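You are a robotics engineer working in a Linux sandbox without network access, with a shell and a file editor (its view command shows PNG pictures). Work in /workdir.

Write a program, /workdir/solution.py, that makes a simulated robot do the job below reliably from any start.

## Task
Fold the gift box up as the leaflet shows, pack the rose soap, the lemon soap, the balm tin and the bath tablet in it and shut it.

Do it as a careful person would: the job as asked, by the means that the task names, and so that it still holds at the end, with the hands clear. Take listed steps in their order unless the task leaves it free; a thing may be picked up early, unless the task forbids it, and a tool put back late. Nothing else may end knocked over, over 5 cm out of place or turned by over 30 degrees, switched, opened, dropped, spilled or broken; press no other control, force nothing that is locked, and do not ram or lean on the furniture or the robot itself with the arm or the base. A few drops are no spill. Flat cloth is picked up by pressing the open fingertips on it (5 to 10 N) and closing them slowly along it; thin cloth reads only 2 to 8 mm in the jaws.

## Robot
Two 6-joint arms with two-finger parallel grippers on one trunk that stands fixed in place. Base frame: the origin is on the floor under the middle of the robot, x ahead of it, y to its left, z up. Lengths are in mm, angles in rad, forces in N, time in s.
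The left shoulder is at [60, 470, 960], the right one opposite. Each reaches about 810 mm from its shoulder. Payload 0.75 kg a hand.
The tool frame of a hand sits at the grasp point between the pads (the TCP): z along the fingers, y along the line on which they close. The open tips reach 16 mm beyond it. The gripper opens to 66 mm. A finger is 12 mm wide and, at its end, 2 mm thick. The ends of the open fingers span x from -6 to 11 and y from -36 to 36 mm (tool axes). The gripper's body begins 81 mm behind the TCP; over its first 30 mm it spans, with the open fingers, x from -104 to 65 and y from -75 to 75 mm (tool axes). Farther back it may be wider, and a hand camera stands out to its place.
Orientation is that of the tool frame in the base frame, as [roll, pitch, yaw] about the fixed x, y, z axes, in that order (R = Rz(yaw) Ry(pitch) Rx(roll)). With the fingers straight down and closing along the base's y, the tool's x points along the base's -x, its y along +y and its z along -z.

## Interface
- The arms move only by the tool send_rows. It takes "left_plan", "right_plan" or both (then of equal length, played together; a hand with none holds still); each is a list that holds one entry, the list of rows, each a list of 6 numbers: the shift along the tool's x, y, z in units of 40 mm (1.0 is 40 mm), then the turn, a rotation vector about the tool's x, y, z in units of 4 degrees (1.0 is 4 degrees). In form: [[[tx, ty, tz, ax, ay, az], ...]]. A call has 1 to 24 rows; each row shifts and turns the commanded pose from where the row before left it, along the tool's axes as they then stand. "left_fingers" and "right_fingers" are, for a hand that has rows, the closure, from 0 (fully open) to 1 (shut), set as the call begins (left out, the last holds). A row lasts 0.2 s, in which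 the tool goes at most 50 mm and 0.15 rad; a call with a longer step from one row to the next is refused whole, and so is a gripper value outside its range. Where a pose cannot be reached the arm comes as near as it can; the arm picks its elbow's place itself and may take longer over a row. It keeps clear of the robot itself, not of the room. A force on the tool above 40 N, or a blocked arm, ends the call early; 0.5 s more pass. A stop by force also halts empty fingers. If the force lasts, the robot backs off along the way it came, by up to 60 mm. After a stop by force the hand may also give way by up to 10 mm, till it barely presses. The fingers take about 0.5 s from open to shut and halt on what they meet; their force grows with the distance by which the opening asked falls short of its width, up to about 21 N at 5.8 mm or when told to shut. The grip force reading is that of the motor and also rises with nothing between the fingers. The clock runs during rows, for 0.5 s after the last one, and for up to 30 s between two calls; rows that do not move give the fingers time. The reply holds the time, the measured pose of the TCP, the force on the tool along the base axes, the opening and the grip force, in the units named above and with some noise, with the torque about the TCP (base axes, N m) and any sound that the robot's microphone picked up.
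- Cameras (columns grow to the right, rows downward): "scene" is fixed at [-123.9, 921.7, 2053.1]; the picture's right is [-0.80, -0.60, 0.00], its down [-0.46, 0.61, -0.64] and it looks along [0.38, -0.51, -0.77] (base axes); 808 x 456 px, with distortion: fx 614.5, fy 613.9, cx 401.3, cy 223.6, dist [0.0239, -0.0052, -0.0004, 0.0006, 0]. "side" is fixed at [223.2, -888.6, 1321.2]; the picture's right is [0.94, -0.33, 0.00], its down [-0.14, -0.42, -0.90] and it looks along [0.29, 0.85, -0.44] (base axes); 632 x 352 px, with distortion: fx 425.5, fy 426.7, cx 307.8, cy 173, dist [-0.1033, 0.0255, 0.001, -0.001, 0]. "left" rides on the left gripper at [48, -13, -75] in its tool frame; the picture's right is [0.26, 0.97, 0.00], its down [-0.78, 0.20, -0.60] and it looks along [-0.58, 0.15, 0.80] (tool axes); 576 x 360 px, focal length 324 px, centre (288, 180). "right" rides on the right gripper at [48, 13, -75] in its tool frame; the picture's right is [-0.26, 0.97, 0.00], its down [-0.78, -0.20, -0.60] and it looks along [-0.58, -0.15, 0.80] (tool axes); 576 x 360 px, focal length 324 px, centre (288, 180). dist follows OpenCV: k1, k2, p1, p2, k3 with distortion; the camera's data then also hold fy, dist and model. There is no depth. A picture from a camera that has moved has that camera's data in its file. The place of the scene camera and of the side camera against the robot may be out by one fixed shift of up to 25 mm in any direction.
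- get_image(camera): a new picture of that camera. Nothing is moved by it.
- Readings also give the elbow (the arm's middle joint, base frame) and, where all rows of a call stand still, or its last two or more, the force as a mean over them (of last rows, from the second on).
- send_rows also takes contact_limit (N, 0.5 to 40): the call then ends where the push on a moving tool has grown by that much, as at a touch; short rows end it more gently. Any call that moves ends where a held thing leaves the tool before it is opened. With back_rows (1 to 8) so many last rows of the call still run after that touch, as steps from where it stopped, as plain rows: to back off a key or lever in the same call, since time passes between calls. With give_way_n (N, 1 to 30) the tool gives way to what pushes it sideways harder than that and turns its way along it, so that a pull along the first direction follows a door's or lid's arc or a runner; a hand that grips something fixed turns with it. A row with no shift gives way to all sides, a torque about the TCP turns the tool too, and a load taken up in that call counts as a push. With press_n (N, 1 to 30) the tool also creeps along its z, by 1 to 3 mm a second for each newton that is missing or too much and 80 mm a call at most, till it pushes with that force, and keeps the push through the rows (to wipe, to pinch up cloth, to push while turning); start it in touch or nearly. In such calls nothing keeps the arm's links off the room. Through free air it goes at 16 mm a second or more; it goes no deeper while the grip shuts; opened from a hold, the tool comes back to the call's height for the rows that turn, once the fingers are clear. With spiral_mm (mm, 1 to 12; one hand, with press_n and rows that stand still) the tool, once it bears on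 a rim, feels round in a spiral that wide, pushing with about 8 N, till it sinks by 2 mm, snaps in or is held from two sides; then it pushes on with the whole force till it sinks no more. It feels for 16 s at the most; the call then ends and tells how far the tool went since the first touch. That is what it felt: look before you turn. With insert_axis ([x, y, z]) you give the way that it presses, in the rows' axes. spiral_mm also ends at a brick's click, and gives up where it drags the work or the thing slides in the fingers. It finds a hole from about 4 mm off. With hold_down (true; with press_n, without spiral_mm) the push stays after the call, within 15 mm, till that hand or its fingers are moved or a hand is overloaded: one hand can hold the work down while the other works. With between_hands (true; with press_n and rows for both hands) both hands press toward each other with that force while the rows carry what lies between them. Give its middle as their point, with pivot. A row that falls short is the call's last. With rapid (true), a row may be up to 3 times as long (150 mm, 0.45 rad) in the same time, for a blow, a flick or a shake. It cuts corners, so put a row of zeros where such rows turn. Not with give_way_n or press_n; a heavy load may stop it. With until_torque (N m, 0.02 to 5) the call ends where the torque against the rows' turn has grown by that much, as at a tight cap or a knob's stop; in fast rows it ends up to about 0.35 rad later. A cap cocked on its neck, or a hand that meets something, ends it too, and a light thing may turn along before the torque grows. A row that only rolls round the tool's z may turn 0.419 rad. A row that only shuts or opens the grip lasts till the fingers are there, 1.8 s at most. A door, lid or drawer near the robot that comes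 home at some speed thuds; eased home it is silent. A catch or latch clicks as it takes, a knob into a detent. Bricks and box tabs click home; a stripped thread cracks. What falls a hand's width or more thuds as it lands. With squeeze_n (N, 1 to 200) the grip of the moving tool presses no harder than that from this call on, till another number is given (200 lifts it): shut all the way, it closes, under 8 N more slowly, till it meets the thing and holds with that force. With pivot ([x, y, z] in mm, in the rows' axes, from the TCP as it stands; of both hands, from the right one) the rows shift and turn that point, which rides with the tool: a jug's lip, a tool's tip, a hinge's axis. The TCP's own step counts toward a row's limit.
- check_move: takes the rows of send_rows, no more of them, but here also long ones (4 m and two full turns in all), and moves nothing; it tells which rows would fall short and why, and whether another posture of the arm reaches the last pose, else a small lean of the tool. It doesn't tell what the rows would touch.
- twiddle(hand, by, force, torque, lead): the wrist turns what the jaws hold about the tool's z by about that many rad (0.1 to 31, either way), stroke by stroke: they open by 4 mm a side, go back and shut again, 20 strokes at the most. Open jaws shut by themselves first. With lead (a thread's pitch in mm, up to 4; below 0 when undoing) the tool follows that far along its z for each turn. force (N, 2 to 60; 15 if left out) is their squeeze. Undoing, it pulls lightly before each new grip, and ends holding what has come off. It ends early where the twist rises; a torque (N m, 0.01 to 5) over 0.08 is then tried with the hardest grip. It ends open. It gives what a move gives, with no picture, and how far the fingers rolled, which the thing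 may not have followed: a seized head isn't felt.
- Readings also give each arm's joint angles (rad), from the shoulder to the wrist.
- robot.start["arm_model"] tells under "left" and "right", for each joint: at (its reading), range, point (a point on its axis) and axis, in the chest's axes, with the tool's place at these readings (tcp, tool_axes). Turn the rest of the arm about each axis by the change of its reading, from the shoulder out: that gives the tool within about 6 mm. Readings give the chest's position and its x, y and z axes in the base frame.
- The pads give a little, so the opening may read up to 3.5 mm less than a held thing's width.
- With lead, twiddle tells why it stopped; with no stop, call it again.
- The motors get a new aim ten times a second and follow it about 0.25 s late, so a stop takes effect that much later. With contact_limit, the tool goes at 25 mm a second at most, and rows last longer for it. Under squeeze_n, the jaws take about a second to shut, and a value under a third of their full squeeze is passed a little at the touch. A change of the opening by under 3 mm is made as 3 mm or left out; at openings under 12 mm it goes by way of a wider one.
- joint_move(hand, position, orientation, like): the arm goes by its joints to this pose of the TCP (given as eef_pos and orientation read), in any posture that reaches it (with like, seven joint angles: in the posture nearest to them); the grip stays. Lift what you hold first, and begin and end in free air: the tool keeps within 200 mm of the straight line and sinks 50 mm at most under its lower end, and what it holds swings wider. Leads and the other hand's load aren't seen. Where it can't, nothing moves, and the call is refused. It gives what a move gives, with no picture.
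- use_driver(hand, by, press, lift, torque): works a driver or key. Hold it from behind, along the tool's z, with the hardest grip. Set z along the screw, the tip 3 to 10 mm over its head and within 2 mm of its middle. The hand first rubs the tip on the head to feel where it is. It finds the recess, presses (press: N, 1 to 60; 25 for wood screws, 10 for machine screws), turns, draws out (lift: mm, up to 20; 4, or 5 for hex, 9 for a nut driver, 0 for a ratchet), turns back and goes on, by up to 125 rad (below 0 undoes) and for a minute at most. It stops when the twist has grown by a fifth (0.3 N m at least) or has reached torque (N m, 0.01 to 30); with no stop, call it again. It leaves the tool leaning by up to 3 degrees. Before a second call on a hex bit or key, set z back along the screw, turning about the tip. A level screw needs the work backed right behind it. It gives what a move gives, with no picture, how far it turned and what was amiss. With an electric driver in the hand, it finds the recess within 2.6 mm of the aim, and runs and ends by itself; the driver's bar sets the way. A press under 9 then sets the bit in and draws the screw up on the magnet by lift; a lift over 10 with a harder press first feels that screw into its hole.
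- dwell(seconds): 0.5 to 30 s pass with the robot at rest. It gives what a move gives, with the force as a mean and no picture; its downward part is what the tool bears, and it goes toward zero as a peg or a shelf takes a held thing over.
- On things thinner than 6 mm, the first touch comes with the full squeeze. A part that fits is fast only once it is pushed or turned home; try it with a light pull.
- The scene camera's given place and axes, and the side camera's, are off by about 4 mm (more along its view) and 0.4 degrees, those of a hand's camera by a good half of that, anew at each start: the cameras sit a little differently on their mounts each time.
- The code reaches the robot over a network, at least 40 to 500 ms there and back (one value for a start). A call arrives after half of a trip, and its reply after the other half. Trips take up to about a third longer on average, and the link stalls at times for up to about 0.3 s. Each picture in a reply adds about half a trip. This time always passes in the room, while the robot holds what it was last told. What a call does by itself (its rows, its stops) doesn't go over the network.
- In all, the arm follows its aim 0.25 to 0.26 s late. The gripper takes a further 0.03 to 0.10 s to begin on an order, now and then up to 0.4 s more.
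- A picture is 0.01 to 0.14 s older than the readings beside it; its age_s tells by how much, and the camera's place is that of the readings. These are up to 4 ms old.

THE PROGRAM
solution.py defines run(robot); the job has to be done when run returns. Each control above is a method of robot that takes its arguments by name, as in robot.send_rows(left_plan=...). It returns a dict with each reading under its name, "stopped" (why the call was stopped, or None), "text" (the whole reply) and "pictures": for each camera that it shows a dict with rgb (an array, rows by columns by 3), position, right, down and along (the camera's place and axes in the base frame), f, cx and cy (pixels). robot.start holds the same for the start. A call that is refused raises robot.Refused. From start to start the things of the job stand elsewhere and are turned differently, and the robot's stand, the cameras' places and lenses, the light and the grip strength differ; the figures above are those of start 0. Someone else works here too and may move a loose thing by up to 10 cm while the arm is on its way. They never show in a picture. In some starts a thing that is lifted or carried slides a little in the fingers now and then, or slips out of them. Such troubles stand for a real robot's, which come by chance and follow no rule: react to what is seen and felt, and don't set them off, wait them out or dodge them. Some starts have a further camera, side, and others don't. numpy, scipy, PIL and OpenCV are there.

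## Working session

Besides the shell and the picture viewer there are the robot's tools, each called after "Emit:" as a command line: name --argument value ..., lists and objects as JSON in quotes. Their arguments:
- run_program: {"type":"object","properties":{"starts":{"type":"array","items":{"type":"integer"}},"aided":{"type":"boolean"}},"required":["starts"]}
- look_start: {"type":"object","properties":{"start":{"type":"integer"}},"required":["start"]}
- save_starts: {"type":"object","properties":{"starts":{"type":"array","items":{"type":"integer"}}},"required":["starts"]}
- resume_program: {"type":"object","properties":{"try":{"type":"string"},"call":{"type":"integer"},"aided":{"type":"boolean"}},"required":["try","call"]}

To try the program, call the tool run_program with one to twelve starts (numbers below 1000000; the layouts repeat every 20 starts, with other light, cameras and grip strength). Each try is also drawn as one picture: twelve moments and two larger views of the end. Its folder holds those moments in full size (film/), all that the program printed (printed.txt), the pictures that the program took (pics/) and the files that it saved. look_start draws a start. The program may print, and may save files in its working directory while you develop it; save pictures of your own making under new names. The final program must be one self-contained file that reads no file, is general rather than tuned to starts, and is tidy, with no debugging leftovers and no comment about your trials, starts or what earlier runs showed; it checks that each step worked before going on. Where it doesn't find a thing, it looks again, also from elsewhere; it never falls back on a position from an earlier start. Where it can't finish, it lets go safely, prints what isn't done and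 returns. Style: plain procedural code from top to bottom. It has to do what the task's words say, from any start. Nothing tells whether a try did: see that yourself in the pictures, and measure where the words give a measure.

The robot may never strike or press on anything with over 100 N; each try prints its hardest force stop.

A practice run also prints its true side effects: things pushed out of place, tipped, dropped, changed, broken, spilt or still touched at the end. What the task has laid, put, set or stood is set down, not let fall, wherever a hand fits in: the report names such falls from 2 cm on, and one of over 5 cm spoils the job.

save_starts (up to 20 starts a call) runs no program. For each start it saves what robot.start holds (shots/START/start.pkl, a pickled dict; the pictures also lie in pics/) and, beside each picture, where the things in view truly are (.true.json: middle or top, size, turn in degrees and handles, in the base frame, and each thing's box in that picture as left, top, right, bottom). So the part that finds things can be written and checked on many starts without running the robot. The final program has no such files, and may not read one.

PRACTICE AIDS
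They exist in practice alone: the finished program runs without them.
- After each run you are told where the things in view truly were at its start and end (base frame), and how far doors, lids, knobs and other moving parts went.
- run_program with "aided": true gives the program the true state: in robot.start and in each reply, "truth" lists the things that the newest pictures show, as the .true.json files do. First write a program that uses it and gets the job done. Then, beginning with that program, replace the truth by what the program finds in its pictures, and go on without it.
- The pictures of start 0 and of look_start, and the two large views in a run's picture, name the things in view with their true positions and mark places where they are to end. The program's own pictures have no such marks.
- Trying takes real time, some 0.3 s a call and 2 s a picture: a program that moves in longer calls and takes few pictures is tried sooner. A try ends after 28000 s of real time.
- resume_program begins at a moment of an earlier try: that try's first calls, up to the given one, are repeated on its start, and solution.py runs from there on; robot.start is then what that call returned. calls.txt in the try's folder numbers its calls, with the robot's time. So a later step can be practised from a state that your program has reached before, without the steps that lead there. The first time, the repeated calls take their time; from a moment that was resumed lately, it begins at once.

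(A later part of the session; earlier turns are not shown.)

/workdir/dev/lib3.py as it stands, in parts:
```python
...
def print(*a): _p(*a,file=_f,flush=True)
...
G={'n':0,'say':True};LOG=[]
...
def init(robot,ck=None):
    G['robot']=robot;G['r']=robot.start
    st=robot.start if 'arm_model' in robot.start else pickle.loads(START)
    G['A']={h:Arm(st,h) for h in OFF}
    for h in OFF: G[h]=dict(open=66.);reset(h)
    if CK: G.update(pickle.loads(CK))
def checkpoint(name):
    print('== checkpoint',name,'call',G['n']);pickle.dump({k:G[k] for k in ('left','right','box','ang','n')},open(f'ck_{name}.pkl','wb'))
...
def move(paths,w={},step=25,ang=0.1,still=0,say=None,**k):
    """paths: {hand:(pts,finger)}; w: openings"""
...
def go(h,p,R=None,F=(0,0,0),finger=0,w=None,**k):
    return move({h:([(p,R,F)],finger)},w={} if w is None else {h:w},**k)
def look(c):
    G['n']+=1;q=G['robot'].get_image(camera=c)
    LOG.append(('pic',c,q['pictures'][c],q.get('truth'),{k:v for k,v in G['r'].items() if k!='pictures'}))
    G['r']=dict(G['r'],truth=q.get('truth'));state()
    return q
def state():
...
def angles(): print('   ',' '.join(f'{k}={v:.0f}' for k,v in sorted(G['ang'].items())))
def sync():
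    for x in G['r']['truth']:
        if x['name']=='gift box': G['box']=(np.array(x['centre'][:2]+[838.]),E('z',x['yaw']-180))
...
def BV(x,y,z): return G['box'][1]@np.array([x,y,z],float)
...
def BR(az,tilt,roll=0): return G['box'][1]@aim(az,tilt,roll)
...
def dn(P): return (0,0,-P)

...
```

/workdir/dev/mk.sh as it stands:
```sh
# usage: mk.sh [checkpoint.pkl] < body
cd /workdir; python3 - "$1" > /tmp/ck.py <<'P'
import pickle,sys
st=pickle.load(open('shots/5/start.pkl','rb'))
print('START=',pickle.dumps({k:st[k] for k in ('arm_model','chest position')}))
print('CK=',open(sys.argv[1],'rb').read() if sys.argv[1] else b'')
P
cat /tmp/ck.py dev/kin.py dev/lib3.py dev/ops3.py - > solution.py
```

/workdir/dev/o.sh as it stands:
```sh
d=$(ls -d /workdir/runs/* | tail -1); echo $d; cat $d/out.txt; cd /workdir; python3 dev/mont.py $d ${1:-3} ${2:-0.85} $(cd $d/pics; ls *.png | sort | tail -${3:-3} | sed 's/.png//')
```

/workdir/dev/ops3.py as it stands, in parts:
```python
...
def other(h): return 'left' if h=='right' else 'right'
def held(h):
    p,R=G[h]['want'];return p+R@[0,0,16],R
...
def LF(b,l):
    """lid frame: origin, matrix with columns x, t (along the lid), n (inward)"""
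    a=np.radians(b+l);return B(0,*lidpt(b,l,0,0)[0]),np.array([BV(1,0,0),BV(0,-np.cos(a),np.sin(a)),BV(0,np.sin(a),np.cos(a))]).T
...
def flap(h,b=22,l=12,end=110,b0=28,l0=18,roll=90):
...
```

```bash
cd /workdir; cat dev/ops3.py
```

```text
class Cr:
    """crease frame: u inward, v along, z up from the counter"""
    def __init__(s,x,y,az,roll,L,name): s.x,s.y,s.az,s.roll,s.L,s.name=x,y,az,roll,L,name;s.fa=-1 if roll<0 else 1
    def P(s,u,z,v=0):
        a=np.radians(s.az);return B(s.x+u*np.cos(a)-v*np.sin(a),s.y+u*np.sin(a)+v*np.cos(a),z)
    def R(s,t): return BR(s.az,t,s.roll)
    def ang(s): return G['ang'].get(s.name,0)
def opened(h): G[h]['open']=G['r'][h+'_opening'];return G[h]['open']
def drag(h,dx,dy,at=(0,0),R=None,P=14):
    R=BR(0,0,-90) if R is None else R;d=np.array([dx,dy,0.]);u=d/np.linalg.norm(d)*0.3*P+dn(P)
    go(h,B(*at,70),R,w=66,say=False)
    move({h:([(B(*at,8),R),(B(*at,3),R,dn(P)),(B(*at,3),R,u),(B(*at,3)+d,R,u),(B(*at,3)+d,R),(B(*at,70)+d,R)],0)},step=10);look(h);sync()
NEAR=Cr(-76.5,0,0,-90,43,'rs');FAR=Cr(76.5,0,180,90,43,'ls')
def anchor(h,x,y,az,tilt=42,P=16,roll=0,w=0):
    R=BR(az,tilt,roll)
    go(h,B(x,y,90),R,w=w,say=False)
    move({h:([(B(x,y,10),R),(B(x,y,3),R,dn(P))],0)},step=15)

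FRONT=Cr(0,81.5,-90,-90,90,'fw');INNER=Cr(0,128,-90,-90,43.5,'iw')
def other(h): return 'left' if h=='right' else 'right'
def held(h):
    p,R=G[h]['want'];return p+R@[0,0,16],R
def leanR(c,tilt,lean,yaw=10):
    R=G['box'][1]@E('x',lean)@aim(c.az,tilt,c.roll);u=c.P(1,0)-c.P(0,0)
    return R@E('z',-yaw*np.sign(R[2,0])*np.sign(R[:,1]@u)) if lean else R
def catch(h,c,v=0,tilt=6,lean=0,N=12,M=0.2,steps=(12,24,36,50),w=50,P=3,PA=22,R=None):
    fb=-c.fa;u=c.P(1,0)-c.P(0,0);R=leanR(c,tilt,lean) if R is None else R;th=0;o=other(h);pa,Ra=held(o)
    go(h,c.P(-c.L-8,60,v),R,finger=fb,w=w,say=False)
    move({h:([(c.P(-c.L-8,6,v),R),(c.P(-c.L-8,0,v),R,dn(12))],fb)},step=12,say=False)
    z0=loc(tip(h,fb))[2]
    move({h:([(c.P(-c.L-8,z0,v),R,dn(P)),(c.P(-c.L+2,z0,v),R,u*P+dn(P))],fb)},step=3,say=False)
    move({h:([(c.P(-c.L,z0,v),R,u*N+dn(P))],fb),o:([(pa,Ra,dn(PA)-u*N*0.6)],0)},step=4,still=1)
    du=(tip(h,fb)-c.P(-c.L,0))@u;print('z0 %.1f du %.1f'%(z0,du))
    def pt(t,on=1,out=0):
        a=np.radians(t);e=np.array([-np.cos(a),np.sin(a)]);n=np.array([np.sin(a),np.cos(a)])
        p=(c.L+out)*e+[du,z0]
        f=on*(n*M*np.interp(t,(0,17,30,45),(0,1,0.7,0.5))/c.L*1e3-e*np.interp(t,(25,45),(N,9)))
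        return c.P(p[0],p[1],v),R,u*f[0]+[0,0,f[1]-P*max(0,1-t/10)]
    for t in steps: move({h:([pt(a) for a in np.linspace(th,t,7)[1:]],fb),o:([(pa,Ra,dn(PA)-0.6*u*(pt(t)[2]@u))],0)},step=6);th=t
    move({h:([pt(th,0.3,0),pt(th-12,0,6),pt(th-28,0,14)],fb),o:([(pa,Ra,dn(PA))],0)},step=6)
    return du,z0,R
def sweep(h,c,v,du,z0,R,rb=30,steps=(90,130,145,155,163),Mend=0.7):
    fb=-c.fa;u=c.P(1,0)-c.P(0,0);th=c.ang();g0=min(c.L-rb,c.L*np.sin(np.radians(th))-1)
    def pt(t,on=1):
        a=np.radians(t);e=np.array([-np.cos(a),np.sin(a)]);n=np.array([np.sin(a),np.cos(a)])
        p=(c.L*e-[0,np.interp(t,(45,80),(g0,c.L-rb))] if t<90 else rb*e)+[du,1.5+z0]-1.5*n
        f=on*n*np.interp(t,(30,130,163),(0.06,0.13,Mend))/(c.L if t<90 else rb)*1e3
        return c.P(p[0],p[1],v),R,u*f[0]+[0,0,f[1]]
    go(h,pt(th)[0]-u*10,R,finger=fb,step=12,say=False)
    go(h,pt(th)[0]+u*2,R,finger=fb,step=6)
    for t in steps: move({h:([pt(a) for a in np.linspace(th,t,6)[1:]],fb)},step=6,say=t>140);th=t
    move({h:([pt(a,k) for a,k in ((150,.3),(130,.5),(110,.2),(90,0),(70,0))]+[(c.P(-25,75,v),R)],fb)},step=10,say=False);look(h);sync();angles()
def side(h,c,v,v2,lean,**k):
    sweep(h,c,v2,*catch(h,c,v,lean=lean),**k)
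def unanchor(h,to=None):
    p,R=held(h)
    move({h:([(p,R),(p+[0,0,12],R),(p+[0,0,80],R)]+([(to,R)] if to is not None else []),0)},step=20,say=False);sync()
def ear(h,sx,sy,lean=22,z=12,wend=10):
    R0=G['box'][1]@E('x',-sy*lean)@aim(0,0,90*sy);fi=1 if R0[:,1]@BV(-sx,0,0)>0 else -1
    def Q(a,b,dz=0,t=0): return B(sx*(76.5-a),sy*(78.3+b),z+dz),Rot.from_rotvec(BV(0,sx,0)*np.radians(t)).as_matrix()@R0
    go(h,*Q(-44,38,50,10),finger=-fi,w=54,say=False)
    move({h:([Q(-44,28,0,10),Q(-22,32,0,10),Q(0,38,0,10),Q(20,34,0,10),Q(34,18,0,10),Q(38,0,0,10)],-fi)},step=10)
    move({h:([Q(34,18,0,10),Q(20,40,15,10),Q(15,50,45,5),Q(-40,52,45)],-fi)},step=15)
    move({h:([Q(12,42),Q(28,28),Q(37,10),Q(36,-4),Q(34,-12)],fi)},step=8)
    move({h:([Q(-3,-16)],-fi)},w={h:42},step=6)
    move({h:([Q(-2,-28)],-fi)},w={h:28},step=4)
    move({h:([Q(-2,-32)],-fi)},w={h:wend},step=4,still=1)
    move({h:([Q(-2,-28)],-fi)},w={h:28},step=4,say=False)
    move({h:([Q(-6,-16)],-fi)},w={h:46},step=4,say=False)
    move({h:([Q(-10,-10),Q(-10,16),Q(-10,30,55)],-fi)},step=10,say=False);look(h);sync();angles()
def FQ(y,z,t,f=(0,0)): return B(0,y,z-4),FRONT.R(t),BV(0,*f)
def front1(h):
    go(h,*FQ(180,40,30),finger=1,w=24,say=False)
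    go(h,*FQ(176,4,30),finger=1,step=12)
    move({h:([FQ(165,6,30),FQ(157,18,30,(-2,3)),FQ(150,34,30,(-2,3))],1)},step=5)
    move({h:([FQ(81.5+75*np.cos(a),1.5+75*np.sin(a),30,(-2.5*np.sin(a),2.5*np.cos(a))) for a in np.radians([40,55,70,85,100])],1)},step=7)
    move({h:([FQ(56,71,30,(-4,-3)),FQ(48,60,30,(-3,-5))],1)},step=5)
    move({h:([FQ(60,72,30),FQ(85,78,30),FQ(130,78,30)],1)},step=12)
def chain(fw,phi,r=30,off=1.5):
    e=lambda a:np.array([np.cos(np.radians(a)),np.sin(np.radians(a))])
    return np.array([81.5,1.5])+43.1*e(fw)+6.6*e(fw+min(0.85*phi,90))+r*e(fw+phi)+off*e(fw+phi-90),e(fw+phi+90)
def front2(h,r=30):
    fw,ph=G['ang']['fw'],G['ang']['wt']+G['ang']['iw']
    def Q(fw,phi,t,F,off=1.5):
        p,n=chain(fw,phi,r,off);return FQ(*p,t,n*F*[phi<=90,1])
    p,R,_=Q(fw,ph,30,0,16)
    go(h,p+[0,0,30],R,finger=-1,w=50,say=False);go(h,p,R,finger=-1)
    move({h:([Q(fw,ph,30,0),Q(60,ph+8,30,2),Q(75,ph+16,30,3),Q(87,ph+28,30,3)],-1)},step=8)
    move({h:([Q(89,75,28,5),Q(90,92,20,6)],-1)},step=5,w={h:43})
    look('side');checkpoint('fb')
    for phi,t in ((110,8),(125,0),(145,0),(165,0),(180,0)):
        p=chain(90,phi,r)[0]
        move({h:([Q(90,phi,t,5)],-1)},w={h:(83-p[0])/np.cos(np.radians(t))},step=4,ang=0.07)
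    look('side');checkpoint('fc')
    move({h:([FQ(78,14,0)],0)},w={h:2},step=4,still=2)
    move({h:([FQ(78,14,0)],0)},w={h:30},step=4,still=1)
    go(h,*FQ(78,80,0));look(h);sync();angles()
def thing(n): return [x for x in G['r']['truth'] if x['name']==n][0]
def carry(h,to,yaw=0,lean=0):
    R=BR(-90,0,-90);R=G['box'][1]@E('x',-lean)@aim(-90,0,-90)
    go(h,B(0,78.3,90),R,w=40,say=False);go(h,B(0,78.3,22),R,step=15)
    go(h,B(0,78.3,22),R,w=0,still=2)
    Q=E('z',yaw)@G['box'][1].T;p=np.array([*to,838.])+Q@BV(0,78.3,22)
    go(h,p,Q@R,step=12);go(h,p,w=40,still=1,say=False);go(h,p+[0,0,70],say=False);look('scene');sync();print(G['box'][0])
def pack(h,name,sx,sy,lean=12):
    x=thing(name);c=np.array(x['centre'],float);c[2]=838;yaw=(x['yaw']+90+90)%180-90 if 'soap' in name else 0
    R=E('z',yaw)@E('x',-lean)@aim(0,0,90);R2=G['box'][1]@E('x',-lean)@aim(0,0,90);d=np.array([0,-np.sin(np.radians(lean))*8,0])
    go(h,c+[0,0,70],R,w=66,say=False);go(h,c+d+[0,0,2],R,step=15)
    r=go(h,c+d+[0,0,2],R,still=4,squeeze_n=10,**{h+'_fingers':1});w=opened(h)
    move({h:([(c+[0,0,70],R),(B(sx*30,sy*30,70),R2),(B(sx*30,sy*30,15)+d,R2),(B(sx*30,sy*30,4)+d,R2)],0)},step=20)
    go(h,B(sx*30,sy*30,4)+d,R2,w=w+12,still=2,squeeze_n=200,say=False);go(h,B(sx*30,sy*30,80),R2,say=False);look('scene')
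    print(name,loc(np.array(thing(name)['centre'])),thing(name)['yaw'])
NWING=Cr(-72,-200,0,-90,34.5,'rlw');FWING=Cr(72,-200,180,90,34.5,'llw');FLAP=Cr(0,-278,90,90,34,'lf')
def lidpt(b,l,r,off=1.5):
    e=lambda a:np.array([-np.cos(np.radians(a)),np.sin(np.radians(a))])
    return np.array([-81.5,1.5])+43.2*e(b)+r*e(b+l)+off*e(b+l-90),e(b+l+90)
LID=Cr(0,-124.7,90,90,187.3,'l')
def LF(b,l):
    """lid frame: origin, matrix with columns x, t (along the lid), n (inward)"""
    a=np.radians(b+l);return B(0,*lidpt(b,l,0,0)[0]),np.array([BV(1,0,0),BV(0,-np.cos(a),np.sin(a)),BV(0,np.sin(a),np.cos(a))]).T
def backwall(h):
    c=LID;fb=-c.fa;u=BV(0,1,0);R=c.R(12);L=c.L
    go(h,c.P(-L-8,60),R,finger=fb,w=30,say=False)
    move({h:([(c.P(-L-8,6),R),(c.P(-L-8,0),R,dn(12))],fb)},step=12,say=False);z0=loc(tip(h,fb))[2]
    move({h:([(c.P(-L-8,z0),R,dn(3)),(c.P(-L+2,z0),R,u*3+dn(3)),(c.P(-L,z0),R,u*7+dn(3))],fb)},step=3,still=1)
    def pt(t,N=6,out=0):
        o,M=LF(0,t);return o+M@[0,L+out,0]+[0,0,z0-1.5],R,M@[0,-N,1]
    move({h:([pt(t) for t in (3,6,12,20,30,40,50,55)],fb)},step=10)
    move({h:([pt(50,0),pt(35,0,10),pt(20,0,25)],fb)},step=15,say=False)
    def Q(b,l,F,r=162,n=0):
        o,M=LF(b,l);return o+M@[0,r,n],c.R(np.clip(90-b-l,-5,40)),M@[0,F,0]
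    move({h:([Q(0,4,0,205),Q(0,4,0,160)]+[Q(0,t,0,160) for t in (20,35,55)],fb)},w={h:60},step=15)
    move({h:([Q(0,55,0)],0)},w={h:0},still=3)
    for seq in ([(0,55,4),(15,55,7)],[(30,50,6),(45,45,6)],[(60,40,6)],[(45,30,0),(28,25,0)]):
        move({h:([Q(*a) for a in seq],0)},step=8);look('side');angles()
    move({h:([Q(28,25,0)],0)},w={h:66},still=2);move({h:([Q(28,25,0,215)],0)},say=False)
def wing(h,s,b,l,end=110):
    o,M=LF(b,l);tilt=90-b-l
    def R(a): return BR(90,tilt,90-s*a)
    def R2(a): return BR(90,tilt,90-s*(a-180))
    fa=1 if R2(180)[:,1]@M[:,2]>0 else -1
    def P(u,n,r=108): return o+M@[s*(72+u),r,n]
    def arc(a,rr=22): return P(rr*np.cos(np.radians(a)),rr*np.sin(np.radians(a))),R(a)
    go(h,P(22,0,215),R(0),w=66,say=False);go(h,*arc(0),step=15);go(h,*arc(0),w=0,still=3)
    for a in (30,60,90,end): move({h:([arc(t) for t in np.linspace(a-30+(10 if a==end else 0),a,4)[1:]],0)},step=8)
    look('side')
    move({h:([arc(80),arc(55)],0)},step=8,say=False);go(h,*arc(55),w=24,still=1,say=False);go(h,P(13,18,200),say=False)
    look('side');angles();checkpoint('twist%d'%s)
    move({h:([(P(36,10,200),R2(135)),(P(36,10),R2(135)),(P(36,46),R2(135))],fa)},w={h:66},step=15)
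    for u,n,a,w,F in ((22,32,135,50,(-2,0)),(8,29,135,46,(-5,0)),(-4,26,140,38,(-5,0)),(-14,19,160,24,(-3,0)),(-22,6,180,0,(0,0))):
        go(h,P(u,n),R2(a),M@[s*F[0],0,F[1]],finger=fa,w=w,step=4,still=2 if w==0 else 0)
    look('side')
    go(h,P(-22,30),R2(170),finger=fa,w=40,step=8);go(h,P(-22,40,205),R2(170),finger=fa,w=50,say=False);look('side');angles()
def flap(h,b=22,l=12,end=110,b0=28,l0=18,roll=90):
    def Q(b,l,a,r=12):
        o,M=LF(b,l);d=M@[0,np.cos(np.radians(a)),np.sin(np.radians(a))]
        R=G['box'][1]@E('x',90-b-l-a)@E('y',-35)@aim(90,0,roll)
        return o+M@[-5,153.3,0]+12*d-(r-12)*R[:,2],R
    go(h,*Q(b0,l0,0,70),w=66,say=False);go(h,*Q(b0,l0,0),step=15);go(h,*Q(b0,l0,0),w=0,still=3)
    for a in (30,60,90,end): move({h:([Q(b,l,t) for t in np.linspace(a-30+(10 if a==end else 0),a,4)[1:]],0)},step=8)
    look('side');move({h:([Q(b,l,80),Q(b0,l0,55)],0)},step=8,say=False);go(h,*Q(b0,l0,55),w=40,still=2,say=False);go(h,*Q(b0,l0,55,70),say=False);look('side');angles()
```

```bash
cd /workdir; ls runs | tail -5; cat runs/068*/out.txt; tail -25 runs/068*/solution.py; ls start0/pics; cat dev/vis.py dev/vfit.py
```

```text
064_start5
065_start5
066_start5
067_start5
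068_start5
l [0 0 3] e[-3  2 -3] F[-1  2 32] o50  | 383,-76 y10 
r [  94 -194  100] e[-1  3 -3] F[1 1 0] o66  | 383,-76 y10 
r [  94 -194  100] e[-1  3 -4] F[-1  0  2] o2  | 383,-76 y10 
r [  91 -186  108] e[-1  4 -4] F[ 5  3 -1] o2  | 383,-76 y10 llw=29 
r [  83 -180  113] e[-1  4 -4] F[ 4  1 -1] o2  | 383,-76 y10 llw=59 lf=-0 
r [  72 -178  115] e[-1  2 -4] F[ 4 -1  0] o2  | 383,-76 y10 llw=89 lf=-14 
r [  64 -179  114] e[ 0 -3 -7] F[ 3 -2 -2] o2  | 383,-76 y10 llw=108 l=12 lf=-28 
    bw=29 fw=90 iw=100 l=15 lbe=92 lf=-11 lfe=90 llw=56 ls=90 rbe=88 rfe=90 rlw=88 rs=90 wt=80
== checkpoint twist1 call 190
r [ 108 -160  131] e[-2  3 -4] F[ 0  0 -2] o66  | 383,-76 y10 l=21 
r [  94 -170  122] e[-1  6 -2] F[9 2 0] o51  | 383,-76 y10 llw=59 lf=-4 
!! stopped in row 3 (right hand): the held thing left the tool; the commanded pose is now the measured one []
r [  80 -172  120] e[-4  6  1] F[ 8  2 -1] o45  | 379,-78 y6 
r [  68 -175  118] e[-1  7  3] F[7 3 0] o43  | 378,-79 y5 llw=72 l=27 
r [  58 -180  113] e[-6 11  5] F[0 2 2] o37  | 378,-79 y5 llw=97 l=32 
r [  50 -189  104] e[-10  18  12] F[-1  0  2] o32  | 378,-79 y5 llw=118 
r [  50 -172  121] e[1 1 0] F[3 0 0] o40  | 378,-79 y5 llw=62 l=22 
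    bw=25 fw=90 iw=100 l=22 lbe=92 lf=3 lfe=90 llw=62 ls=90 rbe=88 rfe=90 rlw=88 rs=90 wt=80
== checkpoint wing2 call 203
r [  -5 -234  141] e[-2  0 -4] F[-2 -1 -1] o66  | 378,-79 y5 
r [  -5 -234  141] e[-1  1 -3] F[-2  0  0] o2  | 378,-79 y5 lf=0 
r [  -5 -254  114] e[-1  3 -1] F[1 1 0] o2  | 378,-79 y5 lf=26 
r [  -5 -248  115] e[-1  3  0] F[-4 -1  0] o2  | 378,-79 y5 lf=56 
r [  -5 -242  113] e[0 2 0] F[-4 -3  1] o2  | 378,-79 y5 lf=86 
r [  -5 -239  110] e[0 3 1] F[-5 -3  1] o2  | 378,-79 y5 lf=106 l=24 
    bw=25 fw=90 iw=100 l=22 lbe=92 lf=54 lfe=90 llw=62 ls=90 rbe=88 rfe=90 rlw=88 rs=90 wt=80
== checkpoint flap call 215
    fa=1 if R2(180)[:,1]@M[:,2]>0 else -1
    def P(u,n,r=108): return o+M@[s*(72+u),r,n]
    def arc(a,rr=22): return P(rr*np.cos(np.radians(a)),rr*np.sin(np.radians(a))),R(a)
    go(h,P(22,0,215),R(0),w=66,say=False);go(h,*arc(0),step=15);go(h,*arc(0),w=0,still=3)
    for a in (30,60,90,end): move({h:([arc(t) for t in np.linspace(a-30+(10 if a==end else 0),a,4)[1:]],0)},step=8)
    look('side')
    move({h:([arc(80),arc(55)],0)},step=8,say=False);go(h,*arc(55),w=24,still=1,say=False);go(h,P(13,18,200),say=False)
    look('side');angles();checkpoint('twist%d'%s)
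    move({h:([(P(36,10,200),R2(135)),(P(36,10),R2(135)),(P(36,46),R2(135))],fa)},w={h:66},step=15)
    for u,n,a,w,F in ((22,32,135,50,(-2,0)),(8,29,135,46,(-5,0)),(-4,26,140,38,(-5,0)),(-14,19,160,24,(-3,0)),(-22,6,180,0,(0,0))):
        go(h,P(u,n),R2(a),M@[s*F[0],0,F[1]],finger=fa,w=w,step=4,still=2 if w==0 else 0)
    look('side')
    go(h,P(-22,30),R2(170),finger=fa,w=40,step=8);go(h,P(-22,40,205),R2(170),finger=fa,w=50,say=False);look('side');angles()
def flap(h,b=22,l=12,end=110,b0=28,l0=18,roll=90):
    def Q(b,l,a,r=12):
        o,M=LF(b,l);d=M@[0,np.cos(np.radians(a)),np.sin(np.radians(a))]
        R=G['box'][1]@E('x',90-b-l-a)@E('y',-35)@aim(90,0,roll)
        return o+M@[-5,153.3,0]+12*d-(r-12)*R[:,2],R
    go(h,*Q(b0,l0,0,70),w=66,say=False);go(h,*Q(b0,l0,0),step=15);go(h,*Q(b0,l0,0),w=0,still=3)
    for a in (30,60,90,end): move({h:([Q(b,l,t) for t in np.linspace(a-30+(10 if a==end else 0),a,4)[1:]],0)},step=8)
    look('side');move({h:([Q(b,l,80),Q(b0,l0,55)],0)},step=8,say=False);go(h,*Q(b0,l0,55),w=40,still=2,say=False);go(h,*Q(b0,l0,55,70),say=False);look('side');angles()
def run(robot):
    init(robot);look('scene');sync();unanchor('left');resync('left');anchor('left',0,0,-90,tilt=30,P=22,w=50);sync()
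    wing('right',1,27,20);checkpoint('wing2');sync()
    flap('right');checkpoint('flap')
000_left.json
000_left.png
000_right.json
000_right.png
000_scene.json
000_scene.png
000_side.json
000_side.png
import numpy as np, cv2
from scipy.spatial.transform import Rotation as Rot

TABLE = 838.0
HALF = 1.5


def mirrored(points):
    return points + [(-x, y) for x, y in reversed(points)]


def blank_panels():
    """Each panel of the flat blank: name -> (parent, point on its crease, crease axis, outline)."""
    panels = {
        'base': (None, None, None, mirrored([(76.5, -81.5), (76.5, 81.5)])),
        'front': ('base', (0, 81.5), (1, 0), mirrored([(76.5, 81.5), (76.5, 124.6)])),
        'top': ('front', (0, 124.6), (1, 0), mirrored([(73.5, 124.6), (73.5, 131.2)])),
        'inner': ('top', (0, 131.2), (1, 0), mirrored([(73.5, 131.2), (70.5, 171.5), (60, 171.5), (58, 174.3),
                                                      (27, 174.3), (25, 171.5)])),
        'back': ('base', (0, -81.5), (-1, 0), mirrored([(76.5, -124.7), (76.5, -81.5)])),
        'lid': ('back', (0, -124.7), (-1, 0), mirrored([(72, -278), (72, -124.7)])),
        'flap': ('lid', (0, -278), (-1, 0), mirrored([(55, -312), (66, -278)])),
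    }
    for tag, s in (('far', 1), ('near', -1)):
        def side(points):
            return [(s * x, y) for x, y in points][::s]
        panels[tag] = ('base', (s * 76.5, 0), (0, -s), side([(76.5, -78.3), (119.5, -78.3), (119.5, 78.3), (76.5, 78.3)]))
        panels[tag + '_fore'] = (tag, (0, 78.3), (1, 0), side([(79.5, 78.3), (118, 78.3), (118, 115), (106.5, 133.5), (79.5, 133.5)]))
        panels[tag + '_aft'] = (tag, (0, -78.3), (-1, 0), side([(79.5, -129), (106.5, -129), (118, -110), (118, -78.3), (79.5, -78.3)]))
        panels[tag + '_wing'] = ('lid', (s * 72, 0), (0, -s), side([(72, -271), (106.5, -258), (106.5, -170), (99, -154), (90.5, -141),
                                                                  (82, -134), (72, -131)]))
    return panels


PANELS = blank_panels()
NAMES = list(PANELS)
SLOTS = [[(s * 24, 72.5), (s * 24, 77.5), (s * 61, 77.5), (s * 61, 72.5)][::s] for s in (1, -1)]


def label_map():
    labels = np.full((2200, 1200), -1, np.int16)
    for i, poly in [(i, PANELS[n][3]) for i, n in enumerate(NAMES)] + [(-1, s) for s in SLOTS]:
        cv2.fillPoly(labels, [np.round((np.array(poly) + (150, 340)) * 64).astype(np.int32)], i, shift=4)
    return labels


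LABELS = label_map()


def label_at(x, y):
    return LABELS[np.clip(np.round((y + 340) * 4), 0, 2199).astype(int), np.clip(np.round((x + 150) * 4), 0, 1199).astype(int)]


def cut_edges():
    """Samples along the cut edges: panel index, flat point, outward normal."""
    out = []
    for i, poly in [(i, PANELS[n][3]) for i, n in enumerate(NAMES)] + [(0, s) for s in SLOTS]:
        for a, b in zip(np.array(poly, float), np.roll(np.array(poly, float), -1, 0)):
            length = np.linalg.norm(b - a)
            n = np.array([b[1] - a[1], a[0] - b[0]]) / length
            count = int(round((length - 2) / 3))
            for k in range(count):
                p = a + (b - a) * (1 + (length - 2) * (k + 0.5) / count) / length
                if label_at(*(p + n)) < 0:
                    out.append([i, *p, *n])
    out = np.array(out)
    return out[:, 0].astype(int), np.c_[out[:, 1:3], 0 * out[:, 0]], np.c_[out[:, 3:5], 0 * out[:, 0]]


EDGE_PANEL, EDGE_POINT, EDGE_NORMAL = cut_edges()


def rot(v):
    return cv2.Rodrigues(np.array(v, float))[0]


def frames(R, t, angles):
    """Rotation and shift that take each panel from the flat blank to its place."""
    out = {'base': (R, t)}
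    for name, (parent, point, axis, _) in PANELS.items():
        if parent:
            Rp, tp = out[parent]
            Q = rot(np.radians(angles.get(name, 0)) * np.array([*axis, 0]))
            c = np.array([*point, 0])
            out[name] = (Rp @ Q, tp + Rp @ (c - Q @ c))
    return np.array([out[n][0] for n in NAMES]), np.array([out[n][1] for n in NAMES])


def project(cam, P):
    d = P - cam['position']
    z = np.maximum(d @ cam['along'], 1)
    x, y = d @ cam['right'] / z, d @ cam['down'] / z
    if 'dist' in cam:
        k1, k2, p1, p2, k3 = cam['dist']
        r = np.minimum(x * x + y * y, 1.5)
        s = 1 + k1 * r + k2 * r * r + k3 * r ** 3
        x, y = x * s + 2 * p1 * x * y + p2 * (r + 2 * x * x), y * s + p1 * (r + 2 * y * y) + 2 * p2 * x * y
    return np.stack([cam['f'] * x + cam['cx'] - 0.5, cam.get('fy', cam['f']) * y + cam['cy'] - 0.5], -1)


def first_hit(Rs, ts, eye, P):
    """Where the rays from eye through P first meet card, as a share of the way to P (inf if nowhere)."""
    best = np.full(len(P), np.inf)
    for i in range(len(NAMES)):
        o, d = (eye - ts[i]) @ Rs[i], (P - eye) @ Rs[i]
        k = (np.sign(o[2]) * HALF - o[2]) / np.where(np.abs(d[:, 2]) < 1e-9, 1e-9, d[:, 2])
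        hit = (k > 0) & (label_at(o[0] + k * d[:, 0], o[1] + k * d[:, 1]) == i)
        best = np.where(hit, np.minimum(best, k), best)
    return best


def teal_maps(rgb):
    """How much teal each pixel holds, and its brightness."""
    f = cv2.GaussianBlur(rgb.astype(np.float32), (0, 0), 0.7)
    r, g, b = f[..., 0], f[..., 1], f[..., 2]
    return (g + b) / 2 - r - 1.5 * np.maximum(np.abs(g - b) - 0.15 * g, 0), g


def sample(image, uv):
    return cv2.remap(image, uv[..., 0].astype(np.float32), uv[..., 1].astype(np.float32), cv2.INTER_LINEAR, borderMode=cv2.BORDER_REPLICATE)


def seen_edges(cam, Rs, ts):
    """The outline samples that should show in a picture: panel, flat point, pixel, outward pixel normal, and whether a cut edge lies beyond."""
    R, t, eye = Rs[EDGE_PANEL], ts[EDGE_PANEL], cam['position']
    mid = np.einsum('nij,nj->ni', R, EDGE_POINT) + t
    out = np.einsum('nij,nj->ni', R, EDGE_NORMAL)
    view = eye - mid
    far = np.linalg.norm(view, axis=1)
    facing = np.einsum('ni,ni->n', view, R[:, :, 2]) / far
    flat = EDGE_POINT + np.outer(np.sign(facing), [0, 0, HALF])
    P = np.einsum('nij,nj->ni', R, flat) + t
    uv = project(cam, P)
    along = project(cam, P + np.cross(R[:, :, 2], out)) - uv
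    normal = along[:, ::-1] * (1, -1) / (np.linalg.norm(along, axis=1)[:, None] + 1e-9)
    gain = np.einsum('ni,ni->n', project(cam, P + out) - uv, normal)
    normal *= np.sign(gain)[:, None]
    step = np.clip(2.0 / (np.abs(gain) + 1e-6), 0, 8)[:, None]
    band = np.einsum('ni,ni->n', view, out) / far * 2 * HALF * cam['f'] / far
    h, w = cam['rgb'].shape[:2]
    ok = (np.abs(facing) > 0.12) & (uv > 5).all(1) & (uv < (w - 6, h - 6)).all(1) & ((P - eye) @ cam['along'] > 30)
    ok &= first_hit(Rs, ts, eye, P - step * out) > 1 - 1.5 / far
    behind = first_hit(Rs, ts, eye, P + step * out)
    ok &= (behind > 1 - 1.5 / far) & (np.isinf(behind) | (band > 1.5))
    return EDGE_PANEL[ok], flat[ok], uv[ok], normal[ok], band[ok] > 1.5


def edge_profiles(maps, uv, normal, cut, reach):
    """For each sample and each offset along its normal, how strongly teal ends there."""
    offsets = np.arange(-reach - 4, reach + 4.01, 0.5)
    at = uv[:, None] + offsets[None, :, None] * normal[:, None]
    teal, light = sample(maps[0], at), sample(maps[1], at)
    n = len(offsets) - 16
    inside, outside = (teal[:, 2:2 + n] + teal[:, 5:5 + n]) / 2, teal[:, 11:11 + n]
    level = (light[:, 2:2 + n] + light[:, 5:5 + n]) / 2 + 8
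    drop = (teal[:, 6:6 + n] - teal[:, 10:10 + n]) / level
    good = (inside / level > 0.2) & (outside < 0.55 * inside) & (level > 32)
    good &= cut[:, None] | (light[:, 14:14 + n] > 0.5 * level)
    return offsets[8:8 + n], np.where(good, np.clip(drop, 0, None), 0)


def match_edges(maps, uv, normal, cut, reach):
    offsets, score = edge_profiles(maps, uv, normal, cut, reach)
    k = np.argmax(score * (1 - 0.5 * (offsets / (reach + 1)) ** 2), 1)
    rows = np.arange(len(k))
    near = np.clip(k[:, None] + np.arange(-2, 3), 0, len(offsets) - 1)
    weight = score[rows[:, None], near] ** 2 + 1e-9
    return (weight * offsets[near]).sum(1) / weight.sum(1), score[rows, k] > 0.07
import sys;sys.path.insert(0,'/workdir/dev')
from vis import *
def fit_cam(cam,tcp,R0,t0,ang,free=(),reaches=(50,35,25,16,10,6,4,3,3)):
    """box fixed; solve the hand's error (shift, turn about tcp) and free angles"""
    maps=teal_maps(cam['rgb']);x=np.zeros(6+len(free));sig=np.array([8,8,8,.07,.07,.07]+[20]*len(free))
    def st(x):
        Q=rot(x[3:6]);c=dict(cam,position=tcp+x[:3]+Q@(cam['position']-tcp),right=Q@cam['right'],down=Q@cam['down'],along=Q@cam['along'])
        a=dict(ang);a.update({n:ang.get(n,0)+v for n,v in zip(free,x[6:])})
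        return c,frames(R0,t0,a)
    for reach in reaches:
        c,(Rs,ts)=st(x);pi,fl,uv,nr,cut=seen_edges(c,Rs,ts)
        if len(pi)<10:return None
        off,ok=match_edges(maps,uv,nr,cut,reach);n=len(pi)
        if ok.sum()<10:return None
        pi,fl,tg,nr=pi[ok],fl[ok],(uv+off[:,None]*nr)[ok],nr[ok]
        def res(x):
            c,(Rs,ts)=st(x);return np.einsum('ni,ni->n',project(c,np.einsum('nij,nj->ni',Rs[pi],fl)+ts[pi])-tg,nr)
        for it in range(4):
            r=res(x);J=np.array([(res(x+1e-3*sig*e)-r)/1e-3 for e in np.eye(len(x))]).T
            s=max(0.7,reach/5);w=1/(1+(r/s)**2)/(s*s)/4
            H=J.T@(w[:,None]*J)+np.eye(len(x));x=x-sig*np.linalg.solve(H,J.T@(w*r)+x/sig)
    return x,sig*np.sqrt(np.diag(np.linalg.inv(H))),(np.abs(r)<1.5).sum(),n,np.sqrt(np.mean(r[np.abs(r)<2]**2)),st(x),(pi,fl,tg,r,nr)
def draw(cam,Rs,ts,tg=None,sc=2):
    im=cv2.resize(cam['rgb'][...,::-1],None,fx=sc,fy=sc,interpolation=cv2.INTER_CUBIC)
    for u in seen_edges(cam,Rs,ts)[2]: cv2.circle(im,tuple(int(v) for v in np.round((u+.5)*sc-.5)),1,(0,0,255),-1)
    return im
```

View /workdir/start0/pics/000_side.png

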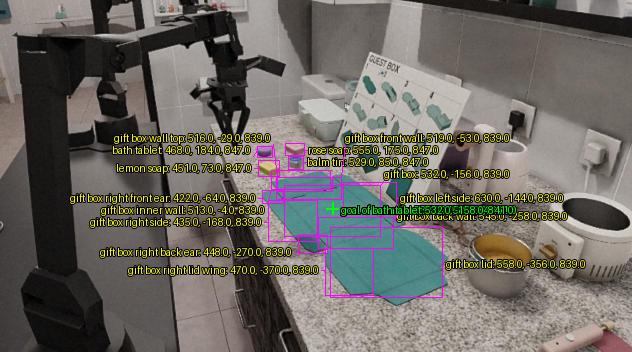

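```bash
cd /workdir; ls v | head -80; ls runs/068*/pics; cat runs/059*/solution.py | tail -30; cat dev/mont.py
```

```text
a.png
blank.png
sc0.png
sc12.png
sc16.png
sc4.png
sc8.png
215_side.json
215_side.png
216_scene.json
216_scene.png
228_side.json
228_side.png
232_side.json
232_side.png
243_side.json
243_side.png
246_side.json
246_side.png
255_side.json
255_side.png
259_side.json
259_side.png
def pack(h,name,sx,sy,lean=12):
    x=thing(name);c=np.array(x['centre'],float);c[2]=838;yaw=(x['yaw']+90+90)%180-90 if 'soap' in name else 0
    R=E('z',yaw)@E('x',-lean)@aim(0,0,90);R2=G['box'][1]@E('x',-lean)@aim(0,0,90);d=np.array([0,-np.sin(np.radians(lean))*8,0])
    go(h,c+[0,0,70],R,w=66,say=False);go(h,c+d+[0,0,2],R,step=15)
    r=go(h,c+d+[0,0,2],R,still=4,squeeze_n=10,**{h+'_fingers':1});w=opened(h)
    move({h:([(c+[0,0,70],R),(B(sx*30,sy*30,70),R2),(B(sx*30,sy*30,15)+d,R2),(B(sx*30,sy*30,4)+d,R2)],0)},step=20)
    go(h,B(sx*30,sy*30,4)+d,R2,w=w+12,still=2,squeeze_n=200,say=False);go(h,B(sx*30,sy*30,80),R2,say=False);look('scene')
    print(name,loc(np.array(thing(name)['centre'])),thing(name)['yaw'])
NWING=Cr(-72,-200,0,-90,34.5,'rlw');FWING=Cr(72,-200,180,90,34.5,'llw');FLAP=Cr(0,-278,90,90,34,'lf')
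def lidpt(b,l,r,off=1.5):
    e=lambda a:np.array([-np.cos(np.radians(a)),np.sin(np.radians(a))])
    return np.array([-81.5,1.5])+43.2*e(b)+r*e(b+l)+off*e(b+l-90),e(b+l+90)
def run(robot):
    init(robot);look('scene');sync()
    h='right';R=BR(90,42,0)
    def Q(b,l,fn,ft,r=22):
        p,n=lidpt(b,l,r);t=np.array([-n[1],n[0]])
        c=np.interp(b+l,(125,145),(1,0));p=p-c*np.array([4,3.7])+(1-c)*np.array([6.3,5.7])
        return B(0,*p),R,BV(0,*(n*fn+t*ft))
    move({h:([Q(50,45,0,0)],0)},step=6)
    p,RL=held('left');R2=BR(-90,45,0)
    move({'left':([(p,RL),(B(0,25,40),RL),(B(0,70,70),R2),(B(0,79,52),R2)],0)},step=15)
    go('left',B(0,79,52),R2,w=50,say=False);go('left',B(0,79,44),R2,dn(12),step=5)
    for seq in ([(65,50,3,2),(80,48,3,3),(90,48,3,3)],[(92,62,4,3)]):
        move({h:([Q(*a) for a in seq],0)},step=6);look('side');angles()
    checkpoint('l60')
    move({'left':([(B(0,79,46),R2),(B(0,110,60),R2),(B(0,150,100),R2)],0)},step=15)
    for seq in ([(92,75,5,2)],[(92,90,8,2)],[(92,92,14,2)]):
        move({h:([Q(*a) for a in seq],0)},step=3);look('side');angles()
    checkpoint('l90')
import cv2,numpy as np,sys,glob,os
# mont.py run_dir out cols scale files...
d=sys.argv[1];cols=int(sys.argv[2]);sc=float(sys.argv[3]);pat=sys.argv[4:]
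fs=[]
for p in pat: fs+=sorted(glob.glob(f'{d}/pics/{p}.png'))
ims=[]
for f in fs:
    im=cv2.imread(f)
    if 'left' in os.path.basename(f) or 'right' in os.path.basename(f): im=cv2.rotate(im,cv2.ROTATE_180)
    im=cv2.resize(im,(int(576*sc),int(576*sc*im.shape[0]/im.shape[1])),interpolation=cv2.INTER_CUBIC if sc>1 else cv2.INTER_AREA)
    o=np.zeros((int(360*sc),int(576*sc),3),np.uint8);o[:im.shape[0]]=im[:o.shape[0]]
    cv2.putText(o,os.path.basename(f)[:-4],(4,16),0,0.55,(0,255,255),2);ims.append(o)
while len(ims)%cols: ims.append(np.zeros_like(ims[0]))
cv2.imwrite('/workdir/v/a.png',np.vstack([np.hstack(ims[i:i+cols]) for i in range(0,len(ims),cols)]))
print(len(fs))
```

```bash
cd /workdir; cat >> dev/ops3.py <<'E'
def crush(h,s,b,l,PA=22,r=108):
    o,M=LF(b,l);tilt=90-b-l;an=other(h);pa,Ra=held(an)
    def R2(a): return BR(90,tilt,90-s*(a-180))
    fa=1 if R2(180)[:,1]@M[:,2]>0 else -1
    e=lambda a:np.array([np.cos(np.radians(a)),np.sin(np.radians(a))])
    def Q(th,a,F,off=1.5,r=r):
        u,n=27*e(th)+off*e(th-90)-7*e(a);f=F*e(th+90)
        return o+M@[s*(72+u),r,n],R2(a),M@[s*f[0],0,0]
    def A(F): return ([(pa,Ra,dn(PA)+BV(s*F,0,0))],0)
    move({h:([Q(56,122,0,14,200),Q(56,122,0,14)],fa)},w={h:66},step=15)
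    for seq in ([(56,122,0),(70,122,3)],[(85,122,5),(100,122,6)],[(115,122,6),(128,128,6)]):
        move({h:([Q(*a) for a in seq],fa),an:A(5)},step=5)
    move({h:([Q(145,145,6)],fa),an:A(3)},w={h:36},step=5)
    move({h:([Q(160,165,4)],fa),an:A(0)},w={h:16},step=5)
    move({h:([Q(172,175,0)],fa)},w={h:0},step=5,still=2)
    look('side')
    move({h:([Q(140,150,2)],fa)},w={h:46},step=8);move({h:([Q(85,122,0,6)],fa)},w={h:66},step=8);move({h:([Q(85,122,0,12,205)],fa)},say=False);look('side');angles()
E
sh dev/mk.sh runs/068_start5/ck_twist1.pkl <<'E'
def run(robot):
    init(robot);look('scene');sync()
    crush('right',1,29,15);checkpoint('wing2');sync()
    flap('right');checkpoint('flap')
E
```

```text
(no output)
```

Emit:
resume_program --try "068_start5" --call 190 --aided true

```text
start 5: the program ran to its end; ended at 405 s after 28 calls; force stops 0; side effects: guest box is still touched; picture: runs/069_start5/film.png
truly, at the start (base frame, mm): gift box middle [410.0, -100.0, 839.0], turned 180.0 degrees; rose soap middle [441.0, 216.0, 847.0], turned -105.0 degrees; gift box inside top [410.0, -102.0, 841.0], turned 180.0 degrees; lemon soap middle [341.0, 139.0, 847.0], turned -80.0 degrees; balm tin middle [426.0, 142.0, 847.0], turned -7.0 degrees; bath tablet middle [355.0, 224.0, 847.0], turned -4.0 degrees; gift box right front ear middle [312.0, 5.0, 839.0], turned to -0.0 degrees (shut 90.0, open 0.0); gift box right side middle [312.0, -100.0, 839.0], turned to 0.0 degrees (shut 90.0, open 0.0); gift box front wall middle [410.0, 3.0, 839.0], turned to -0.0 degrees (shut 90.0, open 0.0); gift box wall top middle [410.0, 28.0, 839.0], turned to 0.0 degrees (shut 90.0, open 0.0); gift box inner wall middle [410.0, 52.0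, 839.0], turned to 0.0 degrees (shut 90.0, open 0.0); gift box right back ear middle [312.0, -203.0, 839.0], turned to 0.0 degrees (shut 90.0, open 0.0); UV steriliser start button middle [543.0, 300.0, 868.0], slid to -0.0 (shut 0.0, open 2.0); gift box back wall middle [410.0, -204.0, 839.0], turned to -0.0 degrees (shut 90.0, open 0.0); gift box left front ear middle [508.0, 5.0, 839.0], turned to -0.0 degrees (shut 90.0, open 0.0); gift box left side middle [508.0, -100.0, 839.0], turned to 0.0 degrees (shut 90.0, open 0.0)
truly, at the end (base frame, mm): gift box middle [383.0, -81.0, 839.0], turned -175.0 degrees; rose soap middle [441.0, 216.0, 847.0], turned -105.0 degrees; gift box inside top [383.0, -83.0, 841.0], turned -175.0 degrees; lemon soap middle [341.0, 139.0, 847.0], turned -80.0 degrees; balm tin middle [426.0, 142.0, 847.0], turned -7.0 degrees; bath tablet middle [355.0, 224.0, 847.0], turned -4.0 degrees; gift box inner wall middle [377.0, -7.0, 862.0], turned to 98.9 degrees (shut 90.0, open 0.0); gift box front wall middle [376.0, 0.0, 861.0], turned to 89.4 degrees (shut 90.0, open 0.0); gift box wall top middle [377.0, -3.0, 883.0], turned to 80.0 degrees (shut 90.0, open 0.0); gift box lid flap middle [402.0, -302.0, 987.0], turned to 54.7 degrees (shut 90.0, open 0.0); gift box right side middle [307.0, -88.0, 861.0], turned to 88.5 degrees (shut 90.0, open 0.0); gift box left side middle [460.0, -75.0, 861.0], turned to 88.5 degrees (shut 90.0, open 0.0); gift box right back ear middle [338.0, -165.0, 861.0], turned to 87.6 degrees (shut 90.0, open 0.0); gift box left back ear middle [442.0, -154.0, 861.0], turned to 91.3 degrees (shut 90.0, open 0.0); gift box back wall middle [392.0, -182.0, 849.0], turned to 25.8 degrees (shut 90.0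, open 0.0); gift box right lid wing middle [325.0, -250.0, 927.0], turned to 86.9 degrees (shut 90.0, open 0.0)
truly, parts that move: gift box right front ear turns from 90 (shut) to 0 (open) degrees: -0 at the start, -0 to -0 on the way, -0 at the end; gift box right side turns from 90 (shut) to 0 (open) degrees: 0 at the start, 0 to 88.5 on the way, 88.5 at the end; gift box front wall turns from 90 (shut) to 0 (open) degrees: -0 at the start, -0 to 89.4 on the way, 89.4 at the end; gift box wall top turns from 90 (shut) to 0 (open) degrees: 0 at the start, 0 to 80 on the way, 80 at the end; gift box inner wall turns from 90 (shut) to 0 (open) degrees: 0 at the start, 0 to 98.9 on the way, 98.9 at the end; gift box right back ear turns from 90 (shut) to 0 (open) degrees: 0 at the start, 0 to 87.7 on the way, 87.6 at the end; UV steriliser start button slides from 0 (shut) to 2 (open) mm: -0 at the start, -0 to -0 on the way, -0 at the end; gift box back wall turns from 90 (shut) to 0 (open) degrees: -0 at the start, -0 to 29.3 on the way, 25.8 at the end
```

```bash
cd /workdir; sh dev/o.sh 2 0.9 4
```

```text
/workdir/runs/069_start5
r [ 102 -191  104] e[-1  3 -3] F[1 0 2] o66  | 383,-76 y10 
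r [  86 -184  111] e[-3  3 -3] F[8 1 0] o66 l [0 0 3] e[-3  2 -3] F[-9  2 25] o50  | 383,-76 y10 llw=76 l=18 lf=-9 
r [  72 -182  113] e[-3  3 -4] F[10  1 -1] o66 l [0 0 3] e[-3  2 -3] F[-9  2 26] o50  | 383,-76 y10 llw=108 l=20 
r [  61 -185  109] e[-3  3 -4] F[9 1 0] o66 l [0 0 3] e[-3  1 -3] F[-8  1 24] o50  | 383,-77 y9 llw=126 
!! stopped in row 3 (right hand): the held thing left the tool; the commanded pose is now the measured one []
r [  56 -188  107] e[-6  5 -3] F[ 3  3 -2] o36 l [0 0 3] e[-3  2 -2] F[  2 -12  15] o50  | 383,-76 y9 
!! stopped in row 4 (right hand): the held thing left the tool; the commanded pose is now the measured one []
r [  54 -191  104] e[-6  2 -4] F[-5  0 -1] o14 l [0 0 3] e[-2  3 -3] F[ 1 -2 20] o50  | 383,-75 y9 
r [  52 -194  101] e[-5  3 -2] F[1 1 0] o7  | 383,-75 y9 llw=172 l=20 
r [  58 -187  108] e[-4  6  2] F[ 5 -2  0] o48  | 383,-75 y9 llw=92 lf=12 l=23 
r [  84 -183  112] e[-13  14   2] F[-10  -3   2] o66  | 383,-75 y8 t1 llw=78 lf=15 l=38 
    bw=27 fw=90 iw=100 l=38 lbe=92 lf=2 lfe=90 llw=75 ls=90 rbe=88 rfe=90 rlw=88 rs=90 wt=80
== checkpoint wing2 call 206
r [  -5 -234  141] e[-3  0 -4] F[-3 -1  0] o66  | 383,-81 y5 l=20 
r [  -5 -234  141] e[-1  0 -4] F[-3 -1  0] o2  | 383,-81 y5 
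r [  -5 -254  114] e[-1  2 -2] F[1 0 0] o2  | 383,-81 y5 lf=27 l=18 
r [  -5 -248  115] e[-1  2 -2] F[0 0 0] o2  | 383,-81 y5 lf=57 l=21 
r [  -5 -242  113] e[-1  2 -1] F[-1 -2  0] o2  | 383,-81 y5 lf=87 
r [  -5 -239  110] e[ 0  2 -1] F[-2 -2  1] o2  | 383,-81 y5 lf=108 
    bw=26 fw=90 iw=100 l=21 lbe=92 lf=55 lfe=90 llw=75 ls=90 rbe=88 rfe=90 rlw=88 rs=90 wt=80
== checkpoint flap call 218
4
```

```bash
cd /workdir; python3 - <<'E'
s=open('dev/ops3.py').read()
i=s.index("    for seq in ([(56,122,0),(70,122,3)]")
s=s[:i]+'''    move({h:([Q(*a) for a in ((56,122,0),(70,122,3),(85,122,5),(100,122,6),(115,130,6),(132,155,5))],fa),an:A(5)},step=5)
    p,R=held(h)
    move({h:([(p,R)],0),an:A(0)},w={h:0},still=3) if 0 else None
    r_=G['r']=G['robot'].send_rows(**{h+'_plan':[[[0]*6]*4],h+'_fingers':1});G['n']+=1;G[h]['open']=0;print(r_[h+'_opening'],state())
    move({h:([(o+M@[s*(72-22),r,0],R2(178))],0),an:A(0)},step=5,still=1)
    look('side');p,R=held(h)
    go(h,p,R,w=30,still=1);go(h,p+M@[0,205-r,0],R);look('side');angles()
'''
open('dev/ops3.py','w').write(s)
E
sh dev/mk.sh runs/068_start5/ck_twist1.pkl <<'E'
def run(robot):
    init(robot);look('scene');sync()
    crush('right',1,29,15);checkpoint('wing2');sync()
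    flap('right');checkpoint('flap')
E
```

```text
(no output)
```

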